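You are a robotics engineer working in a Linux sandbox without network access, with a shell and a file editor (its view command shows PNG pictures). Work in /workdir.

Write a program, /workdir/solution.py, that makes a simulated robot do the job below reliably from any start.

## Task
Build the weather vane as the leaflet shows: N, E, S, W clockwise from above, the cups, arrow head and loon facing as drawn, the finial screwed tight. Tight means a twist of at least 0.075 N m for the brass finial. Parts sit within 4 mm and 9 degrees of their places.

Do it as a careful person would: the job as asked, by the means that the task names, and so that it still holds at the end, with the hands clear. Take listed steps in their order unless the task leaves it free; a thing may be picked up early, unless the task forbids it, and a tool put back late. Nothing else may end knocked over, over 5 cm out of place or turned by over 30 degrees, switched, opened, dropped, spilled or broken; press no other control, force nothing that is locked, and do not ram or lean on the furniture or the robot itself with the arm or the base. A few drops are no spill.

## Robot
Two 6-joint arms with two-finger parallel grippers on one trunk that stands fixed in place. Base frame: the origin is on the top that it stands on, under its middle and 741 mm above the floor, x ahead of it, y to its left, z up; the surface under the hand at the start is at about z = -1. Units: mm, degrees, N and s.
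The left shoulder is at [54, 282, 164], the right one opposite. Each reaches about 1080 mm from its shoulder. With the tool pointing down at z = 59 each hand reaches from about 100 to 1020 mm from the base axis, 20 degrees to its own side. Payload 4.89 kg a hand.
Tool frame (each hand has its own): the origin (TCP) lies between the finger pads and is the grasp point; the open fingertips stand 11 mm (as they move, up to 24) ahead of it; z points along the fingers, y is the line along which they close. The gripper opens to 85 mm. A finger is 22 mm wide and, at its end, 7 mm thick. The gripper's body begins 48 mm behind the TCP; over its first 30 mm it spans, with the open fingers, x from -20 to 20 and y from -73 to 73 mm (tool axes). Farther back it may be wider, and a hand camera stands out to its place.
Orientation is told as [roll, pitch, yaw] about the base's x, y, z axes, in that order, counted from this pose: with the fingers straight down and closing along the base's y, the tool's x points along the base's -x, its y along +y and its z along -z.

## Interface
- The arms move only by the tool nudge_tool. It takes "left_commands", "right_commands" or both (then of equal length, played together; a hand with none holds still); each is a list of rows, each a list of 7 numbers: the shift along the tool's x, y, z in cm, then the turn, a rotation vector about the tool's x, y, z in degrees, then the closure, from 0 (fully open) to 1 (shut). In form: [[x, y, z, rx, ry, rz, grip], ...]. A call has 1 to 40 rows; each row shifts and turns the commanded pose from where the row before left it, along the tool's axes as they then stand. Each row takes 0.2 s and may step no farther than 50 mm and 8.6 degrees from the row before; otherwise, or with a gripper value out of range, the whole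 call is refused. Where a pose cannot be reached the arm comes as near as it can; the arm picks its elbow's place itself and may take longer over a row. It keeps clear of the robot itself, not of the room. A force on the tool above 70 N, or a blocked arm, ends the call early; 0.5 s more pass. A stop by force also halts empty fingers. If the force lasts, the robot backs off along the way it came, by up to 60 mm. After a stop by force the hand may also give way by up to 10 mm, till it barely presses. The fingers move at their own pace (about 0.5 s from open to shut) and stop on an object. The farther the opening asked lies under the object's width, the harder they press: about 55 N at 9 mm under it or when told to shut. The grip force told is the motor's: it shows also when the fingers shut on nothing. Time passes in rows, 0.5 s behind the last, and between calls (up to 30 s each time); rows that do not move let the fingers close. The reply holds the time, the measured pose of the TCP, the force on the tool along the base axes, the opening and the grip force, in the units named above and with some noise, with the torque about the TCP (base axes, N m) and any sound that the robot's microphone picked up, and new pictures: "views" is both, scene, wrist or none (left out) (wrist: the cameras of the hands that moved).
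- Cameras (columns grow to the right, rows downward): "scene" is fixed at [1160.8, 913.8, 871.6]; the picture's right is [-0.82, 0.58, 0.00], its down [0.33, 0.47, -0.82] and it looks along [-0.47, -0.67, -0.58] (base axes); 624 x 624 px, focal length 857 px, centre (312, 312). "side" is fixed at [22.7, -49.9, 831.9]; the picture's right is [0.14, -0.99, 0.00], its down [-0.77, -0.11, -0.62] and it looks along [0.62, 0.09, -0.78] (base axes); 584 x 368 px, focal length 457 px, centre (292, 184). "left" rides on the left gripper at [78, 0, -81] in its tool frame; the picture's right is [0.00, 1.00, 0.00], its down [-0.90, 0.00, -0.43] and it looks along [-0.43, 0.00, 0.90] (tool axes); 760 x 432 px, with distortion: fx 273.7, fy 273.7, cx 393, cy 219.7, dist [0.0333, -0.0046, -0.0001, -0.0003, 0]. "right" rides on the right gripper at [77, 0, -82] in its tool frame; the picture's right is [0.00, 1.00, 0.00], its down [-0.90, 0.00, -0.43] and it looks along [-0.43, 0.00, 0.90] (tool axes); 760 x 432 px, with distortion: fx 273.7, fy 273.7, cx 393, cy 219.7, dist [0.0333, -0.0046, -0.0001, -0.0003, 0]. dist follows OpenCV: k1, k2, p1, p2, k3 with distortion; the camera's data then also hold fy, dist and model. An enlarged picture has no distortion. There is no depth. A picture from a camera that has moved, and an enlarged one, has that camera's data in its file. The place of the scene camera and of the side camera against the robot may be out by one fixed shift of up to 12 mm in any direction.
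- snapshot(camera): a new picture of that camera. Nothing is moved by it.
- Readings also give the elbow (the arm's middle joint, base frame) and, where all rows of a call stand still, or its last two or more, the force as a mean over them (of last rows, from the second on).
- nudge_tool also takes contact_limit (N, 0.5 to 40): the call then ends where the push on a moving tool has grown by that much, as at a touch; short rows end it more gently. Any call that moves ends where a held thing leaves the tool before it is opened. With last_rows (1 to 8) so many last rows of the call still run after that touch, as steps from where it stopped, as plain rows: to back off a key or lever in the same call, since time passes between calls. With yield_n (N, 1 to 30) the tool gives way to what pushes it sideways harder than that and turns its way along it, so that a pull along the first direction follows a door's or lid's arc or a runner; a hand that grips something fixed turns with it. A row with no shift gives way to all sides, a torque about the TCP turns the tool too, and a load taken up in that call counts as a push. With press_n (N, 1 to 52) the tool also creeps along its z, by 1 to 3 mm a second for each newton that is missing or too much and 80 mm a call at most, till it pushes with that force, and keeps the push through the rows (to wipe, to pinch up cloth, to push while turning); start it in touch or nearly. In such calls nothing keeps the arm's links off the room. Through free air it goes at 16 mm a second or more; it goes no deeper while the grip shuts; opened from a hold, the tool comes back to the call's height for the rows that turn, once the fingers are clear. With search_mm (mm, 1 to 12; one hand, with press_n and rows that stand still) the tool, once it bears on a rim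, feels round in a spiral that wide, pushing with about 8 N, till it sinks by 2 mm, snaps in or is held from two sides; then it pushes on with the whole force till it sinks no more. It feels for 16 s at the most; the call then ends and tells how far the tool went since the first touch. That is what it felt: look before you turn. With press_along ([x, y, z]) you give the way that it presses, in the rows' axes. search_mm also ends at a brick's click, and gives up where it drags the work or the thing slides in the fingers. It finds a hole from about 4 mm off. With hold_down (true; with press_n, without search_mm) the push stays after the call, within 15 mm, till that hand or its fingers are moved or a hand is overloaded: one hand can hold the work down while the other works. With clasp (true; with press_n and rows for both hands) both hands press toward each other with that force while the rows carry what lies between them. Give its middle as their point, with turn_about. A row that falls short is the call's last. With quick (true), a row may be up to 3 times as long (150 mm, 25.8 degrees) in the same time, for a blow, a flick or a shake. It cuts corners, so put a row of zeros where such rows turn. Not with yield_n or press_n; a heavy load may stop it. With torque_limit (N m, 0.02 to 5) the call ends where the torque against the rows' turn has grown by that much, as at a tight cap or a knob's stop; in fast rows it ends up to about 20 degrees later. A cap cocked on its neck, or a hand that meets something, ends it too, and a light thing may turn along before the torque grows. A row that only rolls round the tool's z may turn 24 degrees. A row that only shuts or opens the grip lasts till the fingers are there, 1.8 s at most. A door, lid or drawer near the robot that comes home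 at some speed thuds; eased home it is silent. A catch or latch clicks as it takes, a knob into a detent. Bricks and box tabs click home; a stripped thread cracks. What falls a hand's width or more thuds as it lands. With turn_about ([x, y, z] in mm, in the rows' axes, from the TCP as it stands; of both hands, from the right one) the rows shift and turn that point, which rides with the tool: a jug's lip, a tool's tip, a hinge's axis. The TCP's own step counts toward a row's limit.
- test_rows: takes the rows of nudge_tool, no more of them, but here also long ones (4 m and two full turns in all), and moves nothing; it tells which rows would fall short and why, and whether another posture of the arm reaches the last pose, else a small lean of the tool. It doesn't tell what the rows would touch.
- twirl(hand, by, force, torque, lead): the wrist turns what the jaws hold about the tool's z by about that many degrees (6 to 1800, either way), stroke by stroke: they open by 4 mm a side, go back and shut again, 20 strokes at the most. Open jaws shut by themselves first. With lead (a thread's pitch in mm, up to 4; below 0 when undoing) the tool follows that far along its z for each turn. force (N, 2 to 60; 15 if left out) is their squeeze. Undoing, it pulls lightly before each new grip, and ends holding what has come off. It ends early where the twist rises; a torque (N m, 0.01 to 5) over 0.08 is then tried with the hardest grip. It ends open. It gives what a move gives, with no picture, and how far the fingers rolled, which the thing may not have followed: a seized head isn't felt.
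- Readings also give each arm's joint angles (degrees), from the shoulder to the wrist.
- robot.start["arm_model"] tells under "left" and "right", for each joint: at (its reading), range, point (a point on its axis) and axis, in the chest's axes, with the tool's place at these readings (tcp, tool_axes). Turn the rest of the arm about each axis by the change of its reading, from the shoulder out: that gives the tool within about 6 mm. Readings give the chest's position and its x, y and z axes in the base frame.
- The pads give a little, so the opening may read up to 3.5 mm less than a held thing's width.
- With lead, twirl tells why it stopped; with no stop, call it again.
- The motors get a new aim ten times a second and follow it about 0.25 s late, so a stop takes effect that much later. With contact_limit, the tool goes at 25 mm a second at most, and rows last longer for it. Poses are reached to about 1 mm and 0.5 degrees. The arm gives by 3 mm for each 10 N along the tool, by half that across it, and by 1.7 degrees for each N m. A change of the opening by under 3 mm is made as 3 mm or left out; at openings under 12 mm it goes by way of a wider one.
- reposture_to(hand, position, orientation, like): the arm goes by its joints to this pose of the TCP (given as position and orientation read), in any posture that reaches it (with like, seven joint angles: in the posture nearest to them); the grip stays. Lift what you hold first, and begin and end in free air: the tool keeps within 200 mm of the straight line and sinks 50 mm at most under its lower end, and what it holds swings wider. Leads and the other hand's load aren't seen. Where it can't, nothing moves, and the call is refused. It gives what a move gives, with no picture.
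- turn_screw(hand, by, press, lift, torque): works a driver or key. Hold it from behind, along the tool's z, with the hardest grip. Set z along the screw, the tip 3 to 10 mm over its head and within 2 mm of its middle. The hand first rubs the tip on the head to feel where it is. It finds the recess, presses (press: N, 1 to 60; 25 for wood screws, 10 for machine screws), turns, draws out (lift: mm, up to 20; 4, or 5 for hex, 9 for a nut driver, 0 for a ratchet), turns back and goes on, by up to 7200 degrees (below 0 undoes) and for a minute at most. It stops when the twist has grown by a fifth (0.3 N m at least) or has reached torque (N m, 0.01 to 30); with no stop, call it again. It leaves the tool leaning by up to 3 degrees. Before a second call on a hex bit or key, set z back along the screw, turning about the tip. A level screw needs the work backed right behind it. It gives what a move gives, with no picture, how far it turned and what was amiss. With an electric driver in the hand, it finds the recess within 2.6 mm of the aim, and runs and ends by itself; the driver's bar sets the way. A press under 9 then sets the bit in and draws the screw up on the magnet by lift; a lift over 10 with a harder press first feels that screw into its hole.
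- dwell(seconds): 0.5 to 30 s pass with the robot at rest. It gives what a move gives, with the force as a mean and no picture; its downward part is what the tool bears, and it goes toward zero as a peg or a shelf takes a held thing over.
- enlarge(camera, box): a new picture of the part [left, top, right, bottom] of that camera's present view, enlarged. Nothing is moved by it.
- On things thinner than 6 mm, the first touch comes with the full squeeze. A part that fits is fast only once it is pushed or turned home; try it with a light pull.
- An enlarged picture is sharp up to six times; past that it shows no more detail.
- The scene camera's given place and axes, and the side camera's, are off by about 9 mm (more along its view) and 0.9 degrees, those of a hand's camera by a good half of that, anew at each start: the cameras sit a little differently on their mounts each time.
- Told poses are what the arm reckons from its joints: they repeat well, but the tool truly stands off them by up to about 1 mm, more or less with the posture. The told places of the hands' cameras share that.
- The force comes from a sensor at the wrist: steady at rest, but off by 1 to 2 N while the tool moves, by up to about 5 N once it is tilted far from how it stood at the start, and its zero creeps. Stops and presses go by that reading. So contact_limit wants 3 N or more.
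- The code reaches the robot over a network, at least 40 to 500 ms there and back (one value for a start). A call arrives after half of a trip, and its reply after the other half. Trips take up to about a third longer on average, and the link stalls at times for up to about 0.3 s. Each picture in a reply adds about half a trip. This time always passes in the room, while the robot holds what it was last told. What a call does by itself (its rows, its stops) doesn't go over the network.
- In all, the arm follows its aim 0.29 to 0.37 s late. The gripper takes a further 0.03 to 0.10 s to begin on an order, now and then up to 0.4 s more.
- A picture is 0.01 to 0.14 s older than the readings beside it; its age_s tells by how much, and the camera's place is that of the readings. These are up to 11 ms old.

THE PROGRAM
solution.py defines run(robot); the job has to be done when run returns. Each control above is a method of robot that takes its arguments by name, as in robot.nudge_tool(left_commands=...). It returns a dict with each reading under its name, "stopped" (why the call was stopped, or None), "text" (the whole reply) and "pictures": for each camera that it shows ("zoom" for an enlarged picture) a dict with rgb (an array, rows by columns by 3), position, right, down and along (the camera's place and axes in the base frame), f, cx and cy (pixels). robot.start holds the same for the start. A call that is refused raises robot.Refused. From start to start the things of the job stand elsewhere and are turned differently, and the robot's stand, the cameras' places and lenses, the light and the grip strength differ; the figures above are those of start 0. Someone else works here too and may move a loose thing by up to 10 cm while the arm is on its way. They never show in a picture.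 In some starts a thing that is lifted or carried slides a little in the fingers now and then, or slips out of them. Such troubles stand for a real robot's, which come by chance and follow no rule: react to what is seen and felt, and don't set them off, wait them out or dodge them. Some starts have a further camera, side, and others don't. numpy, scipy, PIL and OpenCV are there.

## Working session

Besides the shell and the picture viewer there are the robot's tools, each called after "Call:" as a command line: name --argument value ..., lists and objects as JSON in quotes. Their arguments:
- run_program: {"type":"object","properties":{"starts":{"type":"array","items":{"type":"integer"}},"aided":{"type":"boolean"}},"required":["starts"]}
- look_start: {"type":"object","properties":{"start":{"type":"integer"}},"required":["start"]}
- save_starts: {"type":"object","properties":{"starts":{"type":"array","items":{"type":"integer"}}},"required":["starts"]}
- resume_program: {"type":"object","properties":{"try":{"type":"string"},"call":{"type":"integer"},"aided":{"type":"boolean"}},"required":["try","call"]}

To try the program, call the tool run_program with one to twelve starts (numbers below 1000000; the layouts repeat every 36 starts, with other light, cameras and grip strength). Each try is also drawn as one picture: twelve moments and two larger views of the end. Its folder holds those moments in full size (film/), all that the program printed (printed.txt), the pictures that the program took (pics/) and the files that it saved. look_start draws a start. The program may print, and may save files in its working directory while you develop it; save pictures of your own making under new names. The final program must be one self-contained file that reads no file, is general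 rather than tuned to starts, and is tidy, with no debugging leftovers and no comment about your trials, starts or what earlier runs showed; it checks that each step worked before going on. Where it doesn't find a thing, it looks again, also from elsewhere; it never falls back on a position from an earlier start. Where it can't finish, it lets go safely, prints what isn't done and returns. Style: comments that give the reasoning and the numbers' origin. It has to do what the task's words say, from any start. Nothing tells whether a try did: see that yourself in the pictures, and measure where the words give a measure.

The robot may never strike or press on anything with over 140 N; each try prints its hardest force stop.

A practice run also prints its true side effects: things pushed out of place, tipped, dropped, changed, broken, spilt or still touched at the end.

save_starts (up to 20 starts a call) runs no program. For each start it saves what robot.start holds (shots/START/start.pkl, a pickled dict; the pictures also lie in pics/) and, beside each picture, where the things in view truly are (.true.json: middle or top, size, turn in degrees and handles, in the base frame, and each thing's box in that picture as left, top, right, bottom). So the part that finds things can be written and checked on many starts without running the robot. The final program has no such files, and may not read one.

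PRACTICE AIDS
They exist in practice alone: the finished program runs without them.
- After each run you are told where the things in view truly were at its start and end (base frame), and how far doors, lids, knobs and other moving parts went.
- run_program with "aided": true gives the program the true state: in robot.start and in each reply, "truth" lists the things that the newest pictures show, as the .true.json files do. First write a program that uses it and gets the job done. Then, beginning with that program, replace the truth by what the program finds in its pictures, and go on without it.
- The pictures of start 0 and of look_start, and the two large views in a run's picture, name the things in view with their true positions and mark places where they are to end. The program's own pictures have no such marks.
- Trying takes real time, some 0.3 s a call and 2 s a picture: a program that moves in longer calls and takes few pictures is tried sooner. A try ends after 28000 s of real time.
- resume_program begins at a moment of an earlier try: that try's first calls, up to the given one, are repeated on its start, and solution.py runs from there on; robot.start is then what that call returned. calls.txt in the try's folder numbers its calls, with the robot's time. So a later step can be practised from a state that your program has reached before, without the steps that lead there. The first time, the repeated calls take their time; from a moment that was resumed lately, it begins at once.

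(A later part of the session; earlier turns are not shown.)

```bash
cd /workdir && cat src/d_arm.py src/e_world.py src/z_dev.py
```

```text
# ------------------------------------------------------------------------------------------------
# The arms
# ------------------------------------------------------------------------------------------------

STRAIGHT_DOWN = np.diag([-1.0, 1.0, -1.0, 1.0])  # the tool's axes at the orientation [0, 0, 0]
FULL_GAP = 85.0


class Mishap(Exception):
    """A step didn't go as planned."""


def tool_axes(yaw, tilt=0):
    """The tool pointing down, then tilted so that the camera's side goes up, then turned."""
    return spin(yaw) @ pose(turn=(0, tilt, 0)) @ STRAIGHT_DOWN


def between(a, b, share):
    turn = pose(turn=share * turn_of(inverse(a) @ b))
    return shifted(a @ turn, share * (b - a)[:3, 3])


def distance(a, b):
    """From one pose to another: (mm, degrees)."""
    return np.linalg.norm((b - a)[:3, 3]), np.linalg.norm(turn_of(inverse(a) @ b))


def fingertip(gap):
    """How far the tips stand ahead of the TCP: the pads swing on links of 57 mm (11 to 24 mm)."""
    return np.sqrt(57.15 ** 2 - (gap / 2 - 5.2) ** 2) - 32.8


@lru_cache(None)
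def fingers_shape(gap):
    """Pads, links and palm in the tool's frame, as measured in the other hand's pictures."""
    half, tip = gap / 2, fingertip(gap)
    links = [(half + 2, tip - 33), (half + 14, tip - 33), (half + 29, tip - 45), (half / 2 + 55, -62),
             (half / 4 + 64, -88), (8, -76)]
    finger = [box(22, (half, half + 7), (tip - 37.5, tip)),
              box(16, (half + 7, half + 13.5), (tip - 42, tip - 5)),
              np.array([(x, y, z) for x in (-20, 20) for y, z in links])]
    return Shape([*finger, *(solid * (1, -1, 1) for solid in finger), box(40, 46, (-78, -48))], step=20)


@lru_cache(None)
def body_shape():
    """The palm, the motor's housing, the plug's box and the camera on its bracket."""
    return Shape([box(40, 46, (-78, -48)), box(44, 86, (-90, -78)),
                  turned((30, -80), (39, -98), (44, -190), sides=12), box((-57, -30), 32, (-120, -81)),
                  plate([(87, -81), (97, -104), (74, -116), (38, -130), (38, -112), (64, -91)], 27)], step=20)


@lru_cache(None)
def hand_shape(gap):
    return Shape(fingers_shape(gap).solids + body_shape().solids[1:], step=20)


class Chain:
    """The arm's kinematics, from the model that the robot tells."""

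    def __init__(self, model, chest):
        self.joints = np.flatnonzero(np.linalg.norm(model["axis"], axis=1))
        self.at, self.range, self.axes, self.points = (
            np.array(model[key], float)[self.joints] for key in ("at", "range", "axis", "point"))
        self.points += chest
        self.allowed = self.range + (4, -4)
        self.allowed[1, 0] = -45  # leaning back farther, the elbow nears the other arm and the room behind
        self.tool = pose(np.add(model["tcp"], chest))
        self.tool[:3, :3] = Rotation.from_matrix(np.transpose(model["tool_axes"])).as_matrix()

    def forward(self, angles):
        """The tool's pose, and a point and the direction of each joint's axis."""
        moved, points, axes = np.eye(4), [], []
        for point, axis, angle in zip(self.points, self.axes, angles - self.at):
            points.append(carry(moved, point))
            axes.append(moved[:3, :3] @ axis)
            moved = moved @ pose(point, axis * angle) @ pose(-point)
        return moved @ self.tool, np.array(points), np.array(axes)

    def solve(self, target):
        """Joint angles for a pose, elbow up as at the start; None if it is out of reach."""
        angles = self.at.copy()
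        for _ in range(30):
            now, points, axes = self.forward(angles)
            # The last joint only rolls the tool, so the other five place it first.
            miss = np.r_[(target - now)[:3, 3], 250 * np.cross(now[:3, 2], target[:3, 2])]
            if np.linalg.norm(miss) < 0.5:
                angles[5] = wrap(angles[5] + yaw_of(inverse(now) @ target) * np.sign(axes[5] @ now[:3, 2]))
                inside = (angles > self.allowed[:, 0]) & (angles < self.allowed[:, 1])
                return angles if inside.all() else None
            swing = axes - np.outer(axes @ now[:3, 2], now[:3, 2])
            slopes = np.hstack([np.cross(axes, now[:3, 3] - points), 250 * swing])[:5].T
            step = np.degrees(np.linalg.lstsq(slopes, miss, rcond=None)[0])
            angles[:5] += step * min(1, 25 / np.abs(step).max())
        return None

    def limbs(self, angles, count=None):
        """Balls that fill the arm, as rows of (x, y, z, radius): its first links from the base, or all."""
        tool, (base, shoulder, elbow, wrist, knuckle, _), _ = self.forward(angles)
        aside = unit((shoulder - base) * (1, 1, 0))  # the upper arm stands off to this side
        links = [(base - 50 * UP, base, 62), (base, shoulder + 20 * aside, 62), (shoulder, elbow + 131 * aside, 52),
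                 (elbow, elbow + 131 * aside, 62), (elbow, wrist, 45), (wrist, knuckle, 60),
                 (knuckle, carry(tool, (0, 0, -242)), 60), (*carry(tool, [(0, 0, -242), (0, 0, -150)]), 48)]
        return np.vstack([np.linspace((*a, radius), (*b, radius), 2 + int(np.linalg.norm(b - a) / 30))
                          for a, b, radius in links[:count]])


@dataclass
class Load:
    part: Part
    held: np.ndarray  # its pose in the tool's frame
    pinch: np.ndarray  # where the pads touch it, in the tool's frame
    tries: int = 0


class Camera:
    """A camera on its mount: on a tool, or fixed in the room."""

    def __init__(self, robot, name, slack=0.45):
        self.robot, self.name, self.slack = robot, name, slack
        self.lens = robot.start["pictures"][name]
        self.tool, self.mount, self.mounting_error = np.eye(4), camera_pose(self.lens), np.eye(4)

    def look(self, points, margin=8):
        """An enlarged view that holds these points, and `margin` mm round them."""
        local = carry(inverse(self.tool @ self.mount @ self.mounting_error), points)
        flat = local[:, :2] / np.maximum(local[:, 2:], 20)
        square_radius = np.minimum((flat ** 2).sum(1, keepdims=True), 3)
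        k1, k2 = self.lens.get("dist", (0, 0))[:2]
        flat *= 1 + k1 * square_radius + k2 * square_radius ** 2
        pixels = flat * self.lens["f"] + (self.lens["cx"], self.lens["cy"])
        size = np.array(self.lens["rgb"].shape[1::-1])
        extent = np.ptp(pixels, axis=0) + 2 * margin * self.lens["f"] / max(local[:, 2].min(), 60)
        extent = size * np.clip((extent / size).max(), 1 / 6, 1)  # sharp up to six times
        corner = np.clip((pixels.min(0) + pixels.max(0) - extent) / 2, 0, size - extent)
        reply = self.robot.enlarge(camera=self.name, box=[int(v) for v in (*corner, *(corner + extent))])
        return View(reply["pictures"]["zoom"], self.mounting_error, self.slack)


class Arm(Camera):
    """One arm with its gripper and camera."""

    def __init__(self, robot, name):
        super().__init__(robot, name)
        self.chain = Chain(robot.start["arm_model"][name], robot.start["chest position"])
        self.has_heard_thud = False
        self.read(robot.start)
        self.mount = inverse(self.tool) @ self.mount
        self.opening = FULL_GAP
        self.load = None

    @property
    def fingers(self):
        return fingers_shape(round(self.gap)), self.tool

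    def read(self, reply):
        self.tool = pose(reply[f"{self.name}_position"])
        self.tool[:3, :3] = Rotation.from_euler("xyz", reply[f"{self.name}_orientation"], True).as_matrix()
        self.tool = self.tool @ STRAIGHT_DOWN
        self.gap = reply[f"{self.name}_finger_gap"]
        self.force = np.array(reply[f"{self.name}_ft_force"])
        self.clock = reply["time_s"]
        self.has_heard_thud |= "thud" in str(reply.get("heard"))
        self.twist = reply[f"{self.name}_torque"][2]
        self.angles = np.array(reply[f"{self.name}_joint angles"])[self.chain.joints]
        return reply

    def commands(self, steps):
        """The rows for steps, each of which is a pose in the tool's frame as it then stands."""
        return {f"{self.name}_commands": [[*map(float, np.r_[step[:3, 3] / 10, turn_of(step)]),
                                           1 - self.opening / FULL_GAP] for step in steps]}

    def send(self, steps, **options):
        """Play the steps, and tell why the robot stopped, if it did."""
        for first in range(0, len(steps), 40):
            reply = self.read(self.robot.nudge_tool(**self.commands(steps[first:first + 40]), **options))
            if reply["stopped"]:
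                log("   stop:", "touch" if "as much as was asked" in reply["stopped"] else reply["stopped"][:70])  # dev
                return reply["stopped"]
        return None

    def steps(self, path, speed):
        """Straight from pose to pose, at up to `speed` mm/s and 40 degrees/s."""
        poses = [self.tool]
        for goal in path:
            start = poses[-1]
            mm, degrees = distance(start, goal)
            count = max(int(np.ceil(max(mm / (0.2 * speed), degrees / 8))), 1)
            # Fast legs begin and end with a half step, so that the arm doesn't cut the corners.
            shares = (np.arange(count) + 0.5) / count if speed > 50 and count > 1 else np.arange(1, count) / count
            poses += [between(start, goal, share) for share in shares] + [goal]
        return [inverse(a) @ b for a, b in zip(poses, poses[1:])]

    def reaches(self, path):
        """Ask the robot, which knows its own body best. It takes 40 rows, so steps are joined."""
        steps = self.steps(path, 240)
        size = len(steps) // 40 + 1
        joined = [reduce(np.matmul, steps[first:first + size]) for first in range(0, len(steps), size)]
        return "fall short" not in self.robot.test_rows(**self.commands(joined))["text"]

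    def follow(self, path, speed=200, **options):
        return self.send(self.steps(path, speed), **options)

    def go(self, *path, speed=200, **options):
        stopped = self.follow(path, speed, **options)
        if stopped:
            raise Mishap(f"the {self.name} arm was stopped: {stopped}")
        if distance(self.tool, path[-1])[0] > 8:
            raise Mishap(f"the {self.name} arm fell short")

    def settle(self, goal):
        """Steps add up in the arm's aim, so repeating the remaining miss overcomes joint friction."""
        for _ in range(4):
            mm, degrees = distance(self.tool, goal)
            if mm < 0.4 and degrees < 0.35:
                return
            self.go(between(self.tool, goal, 0.8))

    def open_to(self, opening):
        self.opening = float(np.clip(opening, 0, FULL_GAP))
        self.send([np.eye(4)])

    def feels_something(self):
        """Empty fingers reach the opening asked."""
        return self.gap > self.opening + 2

    def mean_twist(self):
        """Four readings bring the sensor's noise down to under 0.01 N m."""
        twists = []
        for _ in range(4):
            self.read(self.robot.dwell(seconds=0.5))
            twists.append(self.twist)
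        return np.mean(twists)

    def viewpoint(self, point, yaw, lean, away, tilt=0):
        """The tool pose whose camera is `away` mm from the point, `lean` degrees off its vertical."""
        axes = tool_axes(yaw, tilt)
        eye = point + carry(spin(yaw) @ pose(turn=(0, -lean, 0)), (0, 0, away))
        return shifted(axes, eye - carry(axes, self.mount[:3, 3]))


# ------------------------------------------------------------------------------------------------
# Keeping clear
# ------------------------------------------------------------------------------------------------

class Room:
    """What one arm has to keep clear of: the things, the board and the other arm."""

    def __init__(self, arm, other, things, level):
        self.arm, self.level = arm, level
        self.cloud = np.vstack([np.empty((0, 3))] + [carry(thing.place, thing.shape.skin) for thing in things])
        self.tree = cKDTree(self.cloud)
        self.other = np.vstack([other.chain.limbs(other.angles), (*carry(other.tool, (20, 0, -60)), 90)])

    def round_shape(self, shape, place):
        """The gap (up to 20 mm) between a placed shape and its surroundings."""
        near = self.tree.query_ball_point(carry(place, shape.middle), shape.radius + 20)
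        local = carry(inverse(place), self.cloud[near])
        local = local[((local > shape.corners.min(0) - 20) & (local < shape.corners.max(0) + 20)).all(1)]
        return min(-shape.depth(local).max(initial=-20), carry(place, shape.corners)[:, 2].min() - self.level)

    def round_arm(self, tool):
        """The gap (up to 40 mm) round the arm's links; far below zero where the arm doesn't reach."""
        angles = self.arm.chain.solve(tool)
        if angles is None:
            return -100.0
        limbs = self.arm.chain.limbs(angles)
        centres, radii = limbs[:, :3], limbs[:, 3]
        to_things = self.tree.query(centres, distance_upper_bound=105)[0]
        # The robot holds its own parts some way apart, and would fall short there.
        to_other = (cdist(centres, self.other[:, :3]) - self.other[:, 3] - 30).min(1)
        own = self.arm.chain.limbs(angles, 5)
        to_itself = (-hand_shape(round(self.arm.gap)).depth(carry(inverse(tool), own[:, :3])) - own[:, 3]).min()
        return min(40, 3 * (to_itself - 15),
                   (np.min([to_things, to_other, centres[:, 2] - self.level], axis=0) - radii).min())

    def clearance(self, tool):
        """The least gap round arm, hand and load."""
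        load = self.arm.load
        gaps = [self.round_arm(tool), self.round_shape(hand_shape(round(self.arm.gap)), tool)]
        return min(gaps + ([self.round_shape(load.part.shape, tool @ load.held)] if load else []))

    def turning_points(self, a, b):
        """The poses from a to b such that the wrist rolls the way that its joint allows.

        It rolls while it is bent by 125 degrees at most; bent further, the camera would meet the forearm.
        """
        first, last = (self.arm.chain.solve(tool) for tool in (a, b))
        if first is None or last is None or np.abs(last - first).max() < (100 if max(first[4], last[4]) < 125 else 20):
            return [b]
        path = []
        for share, rolled in zip((0.2, 0.4, 0.6, 0.8), np.linspace(first[5], last[5], 4)):
            angles = first + share * (last - first)
            tool = self.arm.chain.forward(np.r_[angles[:4], min(angles[4], 125), rolled])[0]
            path.append(shifted(tool, (a + share * (b - a) - tool)[:3, 3]))
        return path + [b]

    def is_clear(self, path, margin):
        """Whether a path keeps the margin; near an end that has less, a little less than that end has."""
        ends = [(tool, self.clearance(tool) - 1.5) for tool in (path[0], path[-1])]
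        for a, b in zip(path, path[1:]):
            mm, degrees = distance(a, b)
            for share in np.linspace(0, 1, 2 + int(mm / 12 + degrees / 4))[1:]:
                tool = between(a, b, share)
                needed = min(margin, *(has + 0.05 * distance(tool, end)[0] for end, has in ends))
                if self.clearance(tool) < needed:
                    return False
        return True

    def way_out(self, tool):
        """From a tight spot up to over the vane's top, stepping aside from what overhangs."""
        path = [tool]
        while path[-1][2, 3] < self.level + 330 and len(path) < 25:
            steps = [shifted(path[-1], step) for step in (20 * UP, *circle(14, 14, 8), *circle(20, 0, 8))]
            path.append(max(steps, key=lambda step: min(self.clearance(step), 14) + 0.15 * step[2, 3]))
        return path

    def route(self, goal):
        """The lowest clear way to the goal, or None."""
        start = self.arm.tool

        def over(tool, share, height):
            tool = tool.copy()
            tool[:3, 3] = *(start + share * (goal - start))[:2, 3], height
            return tool

        def ways():
            yield self.turning_points(start, goal)
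            lowest = max(start[2, 3], goal[2, 3])
            for height in np.arange(lowest, max(lowest, 400) + 60, 25):
                for out, on in ((None, 0.7), (0.3, None), (0, None), (None, 1), (0, 1)):
                    a = start if out is None else over(start, out, height)
                    b = goal if on is None else over(goal, on, height)
                    yield [a] * (out is not None) + self.turning_points(a, b) + [goal] * (on is not None)
            up, down = self.way_out(start), self.way_out(goal)[::-1]
            yield up[1:] + self.turning_points(up[-1], down[0]) + down[1:]

        return next((path for margin in (14, 7) for path in ways()
                     if self.is_clear([start] + path, margin) and self.arm.reaches(path)), None)


# ------------------------------------------------------------------------------------------------
# Choosing a grasp
# ------------------------------------------------------------------------------------------------

PLAY = 6.0  # the pads open by this much on each side of a part
RISE = 55.0  # the hand comes straight down on a part from this high: no part stands higher
STEEPEST = 60  # tilted further, the gripper's body would lie on the board
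# Where a pinch may lie on the pad, as (mm from the pad's lower side, mm from its tip)
PAD_SPOTS = [(11, 13), (11, 9), (11, 6.5), (7, 6.5), (11, 4.5), (7, 4.5), (4, 4.5), (11, 3), (4, 3), (3, 2.5), (2, 2)]


@dataclass
class Plan:
    arm: Arm
    grasp: np.ndarray  # the tool's pose in the part's frame
    pinch: np.ndarray  # where the pads touch it, in the tool's frame
    width: float
    pick: np.ndarray  # the part's pose now and where it goes, out of the equally good ones
    put: np.ndarray


def tilt_of(tool):
    return angle_between(tool[:3, 2], -UP)


def grasps(part, place, target):
    """All the ways to pinch a part, as (its pose, tool pose in its frame, pinch, width), the soundest first."""
    found = []
    if not part.fold:  # a round part is thought of as turned so that its y is level
        place = place @ spin(np.degrees(np.arctan2(place[2, 1], place[2, 0])))
    for flip, (rank, (centre, way, width)), sign, angle in product(
            part.flips, enumerate(part.pinches), (1, -1), range(0, 360, 5)):
        axes = np.eye(4)
        axes[:3, :3] = np.column_stack([np.cross(UP, sign * way), sign * way, -UP])
        axes = axes @ pose(turn=(0, angle, 0))
        pick, put = place @ flip @ axes, target @ axes
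        if max(tilt_of(pick), tilt_of(put)) > STEEPEST + 0.5:
            continue
        # An upright hand is best; a tilted one should have its camera on top, out of harm's way.
        cost = 0.6 * rank + (tilt_of(pick) + tilt_of(put)) / 60 + 0.6 * (pick[2, 0] < -0.1) + (put[2, 0] < -0.1)
        for side, bite in PAD_SPOTS:
            pinch = np.array([(side - 11) * np.sign(pick[2, 0]), 0, fingertip(width) - bite])
            found.append((cost + 8 / side + 8 / bite, place @ flip, pose(centre) @ axes @ pose(-pinch), pinch, width))
    return [grasp[1:] for grasp in sorted(found, key=lambda grasp: grasp[0])]


def least(gaps, needed):
    """The least of the gaps, or the first that is too small."""
    found = np.inf
    for gap in gaps:
        found = min(found, gap)
        if found < needed:
            break
    return found


def ways_down(room, places, grasp, width, rise):
    """Those of a part's poses at which the hand can come down to this grasp, as (merit, pose)."""
    for place in places:
        tool = place @ grasp
        above = [shifted(tool, (0, 0, z)) for z in np.linspace(0, rise, 2 + int(rise / 20))]
        # The body needs more room than the pads: it is measured less well and it swings wider.
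        if room.round_shape(fingers_shape(round(width)), tool) < 1:
            continue
        body = least((room.round_shape(body_shape(), tool) for tool in above), 6)
        if body < 6:
            continue
        fingers = least((room.round_shape(fingers_shape(round(width + 2 * PLAY)), tool) for tool in above), 1)
        if fingers < 1:
            continue
        links = least((room.round_arm(above[k]) for k in (0, -1, len(above) // 2)), 0)
        if links < 0:
            continue
        angles, limits = room.arm.chain.solve(tool), room.arm.chain.range
        strain = (((angles - limits.mean(1)) / np.ptp(limits, axis=1)) ** 2).sum()
        wrist = room.arm.chain.forward(angles)[1][3:, 2].min()
        yield min(fingers, 6) / 3 + body / 7 + min(links, 20) / 20 + min(wrist, 250) / 100 - 4 * strain, place


def choose_grasp(room, part, start, targets, rise):
    """The soundest grasp that the arm can make with the part at the start and at one of the targets, or None.

    The targets differ only by turns about the vertical.
    """
    for place, grasp, pinch, width in grasps(part, start, targets[0]):
        itself = carry(inverse(grasp), part.shape.skin)
        lowest = carry(place @ grasp, hand_shape(round(width)).corners)[:, 2].min()
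        if lowest < room.level + 1 or hand_shape(round(width + 2.5)).depth(itself).max() > -0.4:
            continue
        picks = [pick for pick in part.lookalikes(place) if tilt_of(pick @ grasp) < tilt_of(place @ grasp) + 5]
        ends = [(room, targets, grasp, width, rise), (room, picks, grasp, width, RISE + 15)]
        if all(any(ways_down(*end)) for end in ends):
            put, pick = (max(ways_down(*end), key=lambda way: way[0])[1] for end in ends)
            return Plan(room.arm, grasp, pinch, width, pick, put)
    return None
import pickle, time as _time
_n=[0]; _t0=_time.time()
def _fmt(a):
    if isinstance(a,np.ndarray) and a.shape==(4,4):
        return '(%.1f %.1f %.1f |%.1f %.1f %.1f)'%(*a[:3,3],*Rotation.from_matrix(a[:3,:3]).as_euler('xyz',True))
    if isinstance(a,np.ndarray): return str(np.round(a,2).tolist())
    if isinstance(a,float): return '%.2f'%a
    if isinstance(a,(list,tuple)): return '['+' '.join(_fmt(x) for x in a)+']'
    return str(a)
def log(*args):
    views=[a for a in args if isinstance(a,View)]; shapes=[a for a in args if isinstance(a,Shape)]
    poses=[a for a in args if isinstance(a,np.ndarray) and a.shape==(4,4)]
    k=next((i for i,a in enumerate(args) if isinstance(a,Shape)),len(args))
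    text=' '.join(_fmt(a) for a in args[:k] if not isinstance(a,View))
    if views:
        _n[0]+=1; text+=' #%d'%_n[0]
        v=views[0]; im=(255*(v.rgb[:,:,::-1]/255.)**0.75).astype('u1').copy()
        for sh,p in zip(shapes,poses[-len(shapes):]):
            for q in Outline(v,sh,p,most=1500).pixels: cv2.circle(im,tuple(int(x) for x in np.round(q*8)),7,(0,255,0),-1,cv2.LINE_AA,3)
        cv2.putText(im,'%d '%_n[0]+text[:40],(3,18),0,.6,(255,0,255),2)
        cv2.imwrite('v%03d.jpg'%_n[0],im)
        pickle.dump(({k:x for k,x in v.__dict__.items() if k!='_edges'},poses),open('v%03d.pkl'%_n[0],'wb'))
    with open('log.txt','a') as f: f.write(text+'\n')
def _plain(a):
    if isinstance(a,View): return {k:x for k,x in a.__dict__.items() if k!='_edges'}
    if isinstance(a,(list,tuple)): return [_plain(x) for x in a]
    return a
def dump(name,*args):
    import os
    while os.path.exists(name+'.pkl'): name+='_'
    pickle.dump(_plain(args),open(name+'.pkl','wb'))
_calls=[0]
def snap(job,tag=''):
    st=dict(scale=job.scale,board=job.board,foot=job.foot.place,leaflet=job.leaflet.place,home=job.leaflet_home,worker=job.worker.name,more=[(p.seat,p.last_seen) for p in job.parts],
        loads=[a.load and (job.parts.index(a.load.part),a.load.held,a.load.pinch) for a in job.arms],gaps=[a.gap for a in job.arms],
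        parts=[(p.place,p.seated,p.stand.place if p.stand else None) for p in job.parts],
        arms=[(a.mounting_error,a.opening,a.tool) for a in job.arms],calls=_calls[0],
        start={k:v for k,v in job.robot.start.items() if k in('arm_model','chest position')},lens=[a.lens for a in job.arms],mount=[a.mount for a in job.arms],scene=job.scene and (job.scene.lens,job.scene.mounting_error))
    pickle.dump(st,open('state%02d%s.pkl'%(sum(p.seated for p in job.parts),tag),'wb'))
    log('== call',_calls[0],'t',_calls[-1],'cpu',_time.process_time(),'wall',_time.time()-_t0)
def restore(job,st):
    job.scale=s=st['scale']; job.board=st['board']; job.leaflet_home=st['home']; job.worker=getattr(job,st.get('worker','right'))
    job.foot=Thing('foot',Shape(foot_solids(),scale=s,step=2),st['foot'],4); job.leaflet=Thing('leaflet',Shape(leaflet_solids(),step=6),st['leaflet'])
    job.parts=[]
    if st.get('scene'): job.scene.lens,job.scene.mounting_error=st['scene']; job.scene.mount=camera_pose(job.scene.lens)
    else: job.scene=None
    for d,(_,c,seat) in zip(designs(),steps()): job.parts.append(Part(d,s,next(t for t in (job.foot,*job.parts) if t.name==c),seat))
    for p,(a,b) in zip(job.parts,st.get('more',[])): p.seat,p.last_seen=a,b
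    for a,l in zip(job.arms,st.get('loads',[])): a.load=l and Load(job.parts[l[0]],*l[1:])
    for p,(a,b,c) in zip(job.parts,st['parts']):
        p.place,p.seated=a,b
        if p.stand: p.stand.place=c
    for a,(m,o,t),l,mo in zip(job.arms,st['arms'],st['lens'],st['mount']): a.mounting_error,a.opening,a.lens,a.mount=m,o,l,mo
class _Counting:
    def __init__(s,robot): s._r=robot; s.start=robot.start; s.Refused=robot.Refused
    def __getattr__(s,name):
        f=getattr(s._r,name)
        def g(**k):
            r=f(**k); _calls[:]=[_calls[0]+1,r.get('time_s',_calls[-1])]
            for key in r:
                if 'sound' in key or 'heard' in key or 'microph' in key: log('!! sound',key,r[key])
            return r
        return g
_run=run
RESUME=None
#RESUME_HERE
def run(robot):
    if not RESUME: return _run(_Counting(robot))
    st=pickle.loads(RESUME); _calls[:]=[st['calls'],0]
    r=_Counting(robot); r.start=dict(robot.start); r.start.update(st['start']); r.start['pictures']={'right':st['lens'][0],'left':st['lens'][1],'scene':st['lens'][1]}
    job=Job(r); restore(job,st); _n[0]=100
    resumed(job)
def resumed(job):
    job.prepare=lambda: job.take_stock()
    job.run()
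```

```bash
cd /workdir && cat src/c_vision.py
```

```text
# ------------------------------------------------------------------------------------------------
# Seeing: a shape's edges are fitted to the edges in enlarged pictures
# ------------------------------------------------------------------------------------------------

def camera_pose(picture):
    """The told pose of a picture's camera: its axes are right, down and along."""
    axes = np.column_stack([picture["right"], picture["down"], picture["along"]])
    matrix = pose(picture["position"])
    matrix[:3, :3] = Rotation.from_matrix(axes).as_matrix()
    return matrix


class View:
    """An enlarged picture (these have no distortion) and the pose of its camera.

    Edges count as matching if they lie within `slack` mm of where they are expected.
    """

    def __init__(self, picture, mounting_error=np.eye(4), slack=0.45):
        self.slack = slack
        self.rgb = np.asarray(picture["rgb"])
        self.told = camera_pose(picture)
        self.camera = self.told @ mounting_error
        self.focal = float(picture["f"])
        self.centre = np.array([picture["cx"], picture["cy"]], float) - 0.5
        self.size = np.array(self.rgb.shape[1::-1])
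        self._edges = {}

    def pixels(self, points, camera=None):
        local = carry(inverse(self.camera if camera is None else camera), points)
        return self.centre + self.focal * local[..., :2] / np.maximum(local[..., 2:], 1.0)

    def covered(self, shapes):
        """The mask of the pixels that these (shape, pose) pairs cover."""
        mask = np.zeros(self.size[::-1], np.uint8)
        for shape, place in shapes:
            for solid in shape.solids:
                corners = np.clip(self.pixels(carry(place, solid)), -1e4, 1e4).astype(np.int32)
                cv2.fillConvexPoly(mask, cv2.convexHull(corners), 1)
        return mask

    def px_per_mm(self, point):
        return self.focal / max(carry(inverse(self.camera), point)[2], 1.0)

    def edges(self, blur):
        """Colour gradient as strength * (cos, sin) of twice its angle, so that its sign drops out."""
        if blur not in self._edges:
            # The root lifts the faint edges between the faces of black parts.
            image = cv2.GaussianBlur(np.sqrt(self.rgb.astype(np.float32) * 255 + 1000), (0, 0), blur)
            gx, gy = (cv2.Sobel(image, -1, *order, scale=blur / 8) for order in ((1, 0), (0, 1)))
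            xx, yy, xy = (gx * gx).sum(2), (gy * gy).sum(2), (gx * gy).sum(2)
            self._edges[blur] = np.dstack([xx - yy, 2 * xy]) / np.sqrt(xx + yy + 1e-3)[..., None]
        return self._edges[blur]


class Outline:
    """The edge points of a placed shape that a view shows, with their pixels and edge normals.

    `screens` are the (shape, pose) pairs of other things that may stand in front of it.
    """

    def __init__(self, view, shape, place, screens=(), camera=None, most=500, framed=True):
        camera = view.camera if camera is None else camera
        eye = carry(inverse(place), camera[:3, 3])
        front1 = ((eye - shape.points) * shape.n1).sum(1) > 0
        front2 = ((eye - shape.points) * shape.n2).sum(1) > 0
        index = np.flatnonzero((front1 != front2) | (shape.sharp & front1))
        stride = 1 + len(index) // most
        index = index[::stride]
        index = index[~shape.hides(shape.points[index], eye)]
        whole = max(len(index), 1)
        world = carry(place, shape.points[index])
        pixels = view.pixels(world, camera)
        shown = ((pixels > 3) & (pixels < view.size - 4)).all(1) | (not framed)
        for screen, where in screens:
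            local = inverse(where)
            shown[shown] = ~screen.hides(carry(local, world[shown]), carry(local, camera[:3, 3]))
        index, world, self.pixels = index[shown], world[shown], pixels[shown]
        run = view.pixels(world + shape.tangents[index] @ place[:3, :3].T, camera) - self.pixels
        stretch = np.linalg.norm(run, axis=1) + 1e-9
        self.points = shape.points[index]
        self.normals = run[:, ::-1] * (1, -1) / stretch[:, None]
        self.doubled = np.column_stack([self.normals[:, 0] ** 2 - self.normals[:, 1] ** 2,
                                        2 * self.normals[:, 0] * self.normals[:, 1]])
        # An edge between two visible faces may have no contrast, so it counts half.
        self.weights = shape.lengths[index] * stretch * np.where(front1[index] == front2[index], 0.5, 1)
        self.length = stride * self.weights.sum() / view.px_per_mm(carry(place, shape.middle))
        self.weights /= self.weights.mean() if len(index) else 1
        self.shown = len(index) / whole

    def profiles(self, view, offsets, blur):
        """Edge strength across each point, at these pixel offsets along its normal."""
        if not len(self.pixels):
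            return np.zeros((0, len(offsets)))
        at = (self.pixels[:, None] + offsets[:, None] * self.normals[:, None]).astype(np.float32)
        sampled = cv2.remap(view.edges(blur), at[..., 0], at[..., 1], cv2.INTER_LINEAR)
        return np.maximum((sampled * self.doubled[:, None]).sum(2), 0)


EDGE = 4.0  # strength that counts as half an edge: grain and wood give under 2, outlines 10 to 40


def adjust(sights, start, spread, reaches):
    """Fit numbers on which poses depend, so that the shapes' edges fall on those in the pictures.

    A sight is (view, shape, screens, poses), where poses(numbers) gives the shape's pose and the
    camera's. `spread` tells how far each number may be from its start, and `reaches` how far
    (mm) edges are sought in each round.
    """
    start, spread = np.asarray(start, float), np.asarray(spread, float)
    numbers = start.copy()
    for reach in reaches:
        found = []
        for view, shape, screens, poses in sights:
            place, camera = poses(numbers)
            outline = Outline(view, shape, place, screens, camera)
            zoom = view.px_per_mm(carry(place, shape.middle))
            span = int(np.clip(2 * max(reach, view.slack / 2) * zoom, 4, 90))
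            profile = outline.profiles(view, np.arange(-span, span + 1.0), 2 if span > 16 else 1)
            before, mid, after = profile[:, :-2], profile[:, 1:-1], profile[:, 2:]
            peak = (mid >= before) & (mid > after)
            offset = np.arange(1 - span, span) + np.where(
                peak, (after - before) / (2 * (2 * mid - before - after) + 1e-6), 0)
            strength = peak * mid ** 2 / (mid ** 2 + EDGE ** 2) * np.minimum(mid / 25, 1) ** 0.3
            found.append((view, poses, outline, offset, strength, zoom))
        for width in (reach, reach * 0.7, reach * 0.5):
            normal, pull = np.diag(1 / spread ** 2), (start - numbers) / spread ** 2
            for view, poses, outline, offset, strength, zoom in found:
                def across(trial):
                    place, camera = poses(trial)
                    moved = view.pixels(carry(place, outline.points), camera) - outline.pixels
                    return (moved * outline.normals).sum(1)

                now = across(numbers)
                slopes = np.column_stack([(across(numbers + 0.01 * way) - now) / 0.01
                                          for way in np.diag(spread)]) / spread
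                sigma = max(width * zoom, view.slack / 3 * zoom, 1.0)
                liking = strength * np.exp(-0.5 * ((offset - now[:, None]) / sigma) ** 2)
                best = np.arange(len(now)), liking.argmax(1)
                # Neighbouring points share their errors, hence the generous 2 px of noise each.
                weight = outline.weights * liking[best] / (4 + sigma ** 2)
                normal += slopes.T @ (slopes * weight[:, None])
                pull += slopes.T @ (weight * (offset[best] - now))
            numbers += np.linalg.solve(normal, pull)
    return numbers


def agreement(view, shape, place, screens=()):
    """The share (0 to 1) of a placed shape's visible edges that the picture shows too."""
    outline = Outline(view, shape, place, screens)
    if outline.shown < 0.15:
        return 0.0
    slack = max(view.slack * view.px_per_mm(carry(place, shape.middle)), 1.0)
    strength = outline.profiles(view, np.linspace(-slack, slack, 7), 1).max(1)
    return float(np.average(strength ** 2 / (strength ** 2 + EDGE ** 2), weights=outline.weights))


def narrowing(first, last=0.3):
    """Reaches that shrink from round to round."""
    return [reach for reach in (15, 12, 10, 8, 6, 4, 3, 2, 1, 0.5, 0.3) if last <= reach <= first]


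def refine(sights, shape, place, spread, reaches=narrowing(2), frame=None):
    """The best pose near `place`, and its agreement. Here a sight is (view, screens).

    `spread` holds three shifts and three turns in `frame` (else: the base's axes at the place).
    """
    frame = pose(place[:3, 3]) if frame is None else frame
    local = inverse(frame) @ place

    def moved(numbers):
        return frame @ pose(numbers[:3], numbers[3:]) @ local

    place = moved(adjust([(view, shape, screens, lambda numbers, view=view: (moved(numbers), view.camera))
                          for view, screens in sights], np.zeros(6), np.maximum(spread, 1e-3), reaches))
    return place, np.mean([agreement(view, shape, place, screens) for view, screens in sights])


def evidence(sights, shape, place, score):
    """How many mm of edge a pose explains beyond chance. Agreement alone would favour poses that show few edges."""
    if place is None:
        return -np.inf
    return (score - 0.35) * sum(Outline(view, shape, place, screens).length for view, screens in sights)


def best_fit(sights, shape, places, spread, reaches=narrowing(2), frame=None):
    return max((refine(sights, shape, place, spread, reaches, frame) for place in places),
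               key=lambda fit: evidence(sights, shape, *fit), default=(None, 0.0))


def confirm(sight, shape, places, spread, reaches=narrowing(2)):
    """The best pose near these. One view tells little of a small part's turn, so that must fit clearly better."""
    unturned = best_fit([sight], shape, places, (*spread[:5], 0), reaches)
    free = best_fit([sight], shape, places, spread, reaches)
    return free if free[1] > unturned[1] + (0.04 if shape.radius < 50 else -0.04) else unturned


def candidates(view, shape, rests, spots, known=(), tolerance=2.5, most=3, apart=180):
    """The poses that fit best of all (rest pose, shifted to one of the spots), best first.

    The picture's edges are sorted into eight directions and widened by the tolerance (mm), so
    that a coarse grid of spots and turns is enough. What belongs to the `known` (shape, pose)
    pairs, or lies outside the picture, counts as a poor match. The poses found lie 15 mm, or
    `apart` degrees, from one another.
    """
    middles = view.pixels(spots + carry(rests[0], shape.middle))
    spots = spots[((middles > 0) & (middles < view.size)).all(1)]
    if not len(spots):
        return []
    edges = view.edges(1)
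    strength = np.linalg.norm(edges, axis=2) + 1e-6
    disc = cv2.getStructuringElement(
        cv2.MORPH_ELLIPSE, (2 * int(tolerance * view.px_per_mm(spots.mean(0)) + 0.5) + 1,) * 2)
    taken = cv2.dilate(view.covered(known), disc) > 0
    maps = np.full((8, view.size[1] + 2, view.size[0] + 2), 0.3, np.float32)
    for k, way in enumerate(circle(1, 0, 8)[:, :2].astype(np.float32)):
        match = np.maximum(edges @ way / strength, 0) ** 2 * strength ** 2 / (strength ** 2 + 4 * EDGE ** 2)
        match[taken] = 0
        maps[k, 1:-1, 1:-1] = np.maximum(0.7 * cv2.dilate(match, disc) + 0.3 * match, 0.3 * taken)
    to_camera = inverse(view.camera)
    # Within a cell of 150 mm a shape shows much the same edges.
    cell = np.unique((spots - spots.min(0))[:, :2] // 150, axis=0, return_inverse=True)[1].ravel()
    scores = np.zeros((len(rests), len(spots)), np.float32)
    for inside in (np.flatnonzero(cell == k) for k in range(cell.max() + 1)):
        centre = spots[inside].mean(0)
        shifts = ((spots[inside] - centre) @ to_camera[:3, :3].T).astype(np.float32)
        for turn, rest in enumerate(rests):
            outline = Outline(view, shape, shifted(rest, centre), most=120, framed=False)
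            local = carry(to_camera @ shifted(rest, centre), outline.points).astype(np.float32)
            x, y, depth = (local[:, k] + shifts[:, k, None] for k in range(3))
            depth = np.maximum(depth, 1)
            column, row = (np.clip(view.focal * a / depth + view.centre[k] + 1.5, 0, view.size[k] + 1).astype(int)
                           for k, a in enumerate((x, y)))
            way = np.round(np.arctan2(*outline.doubled.T[::-1]) * 4 / np.pi).astype(int) % 8
            scores[turn, inside] = maps[way, row, column] @ outline.weights / max(len(way), 1)
    found, axes = [], np.array(rests)[:, :3, :3]
    for _ in range(most):
        turn, spot = np.unravel_index(scores.argmax(), scores.shape)
        found.append((scores[turn, spot], shifted(rests[turn], spots[spot])))
        alike = (axes * axes[turn]).sum((1, 2)) > 2 * np.cos(np.radians(apart)) + 0.999
        scores[np.ix_(alike, np.linalg.norm(spots - spots[spot], axis=1) < 15)] = 0
    return found


def strangers(view, area, reach, known):
    """The spots where something stands out that isn't among the known (shape, pose) pairs.

    They lie within the reach (x, y) of a frame that is level with the board and turned like it.
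    """
    def morph(image, how, *size):
        return cv2.morphologyEx(image.astype(np.uint8), how, np.ones(size), borderValue=0)

    x, y = (np.arange(-side - 30, side + 31, 1.5) for side in reach)
    offsets = np.stack(np.broadcast_arrays(x, y[:, None], 0), -1)
    columns, rows = np.moveaxis(view.pixels(carry(area, offsets)).astype(np.float32), -1, 0)
    from_above = cv2.remap(view.rgb, columns, rows, cv2.INTER_LINEAR)
    hidden = cv2.remap(view.covered(known), columns, rows, cv2.INTER_NEAREST, borderValue=1)
    contrast = np.linalg.norm(cv2.morphologyEx(from_above, cv2.MORPH_GRADIENT, np.ones((3, 3))), axis=2)
    contrast[morph(hidden, cv2.MORPH_DILATE, 7, 7) > 0] = 0
    # Grain and shadows change by under 40 levels in 3 mm, a part's edges by about 100. So do the
    # edges of board and table, but these run straight on for 70 mm and more.
    wide = morph(contrast > 30, cv2.MORPH_DILATE, 3, 3)
    contrast[(morph(wide, cv2.MORPH_OPEN, 1, 45) | morph(wide, cv2.MORPH_OPEN, 45, 1)) > 0] = 0
    bodies = morph(morph(contrast > 45, cv2.MORPH_CLOSE, 15, 15), cv2.MORPH_OPEN, 7, 7)
    middles = [offsets[round(row), round(column)] for column, row in cv2.connectedComponentsWithStats(bodies)[3][1:]]
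    return [carry(area, middle) for middle in middles if (np.abs(middle[:2]) < reach).all()]


def turns_of(shape, rest, fold, tolerance=2.5):
    """A rest pose turned about the vertical, in steps that move no point by over twice the tolerance."""
    fold = fold if abs(rest[2, 2]) > 0.99 else 1
    if fold == 0:
        return [rest]
    radius = np.linalg.norm(carry(rest, shape.corners)[:, :2], axis=1).max()
    count = int(np.ceil(np.pi * radius / tolerance / fold))
    return [spin(360 * k / fold / count) @ rest for k in range(count)]
```

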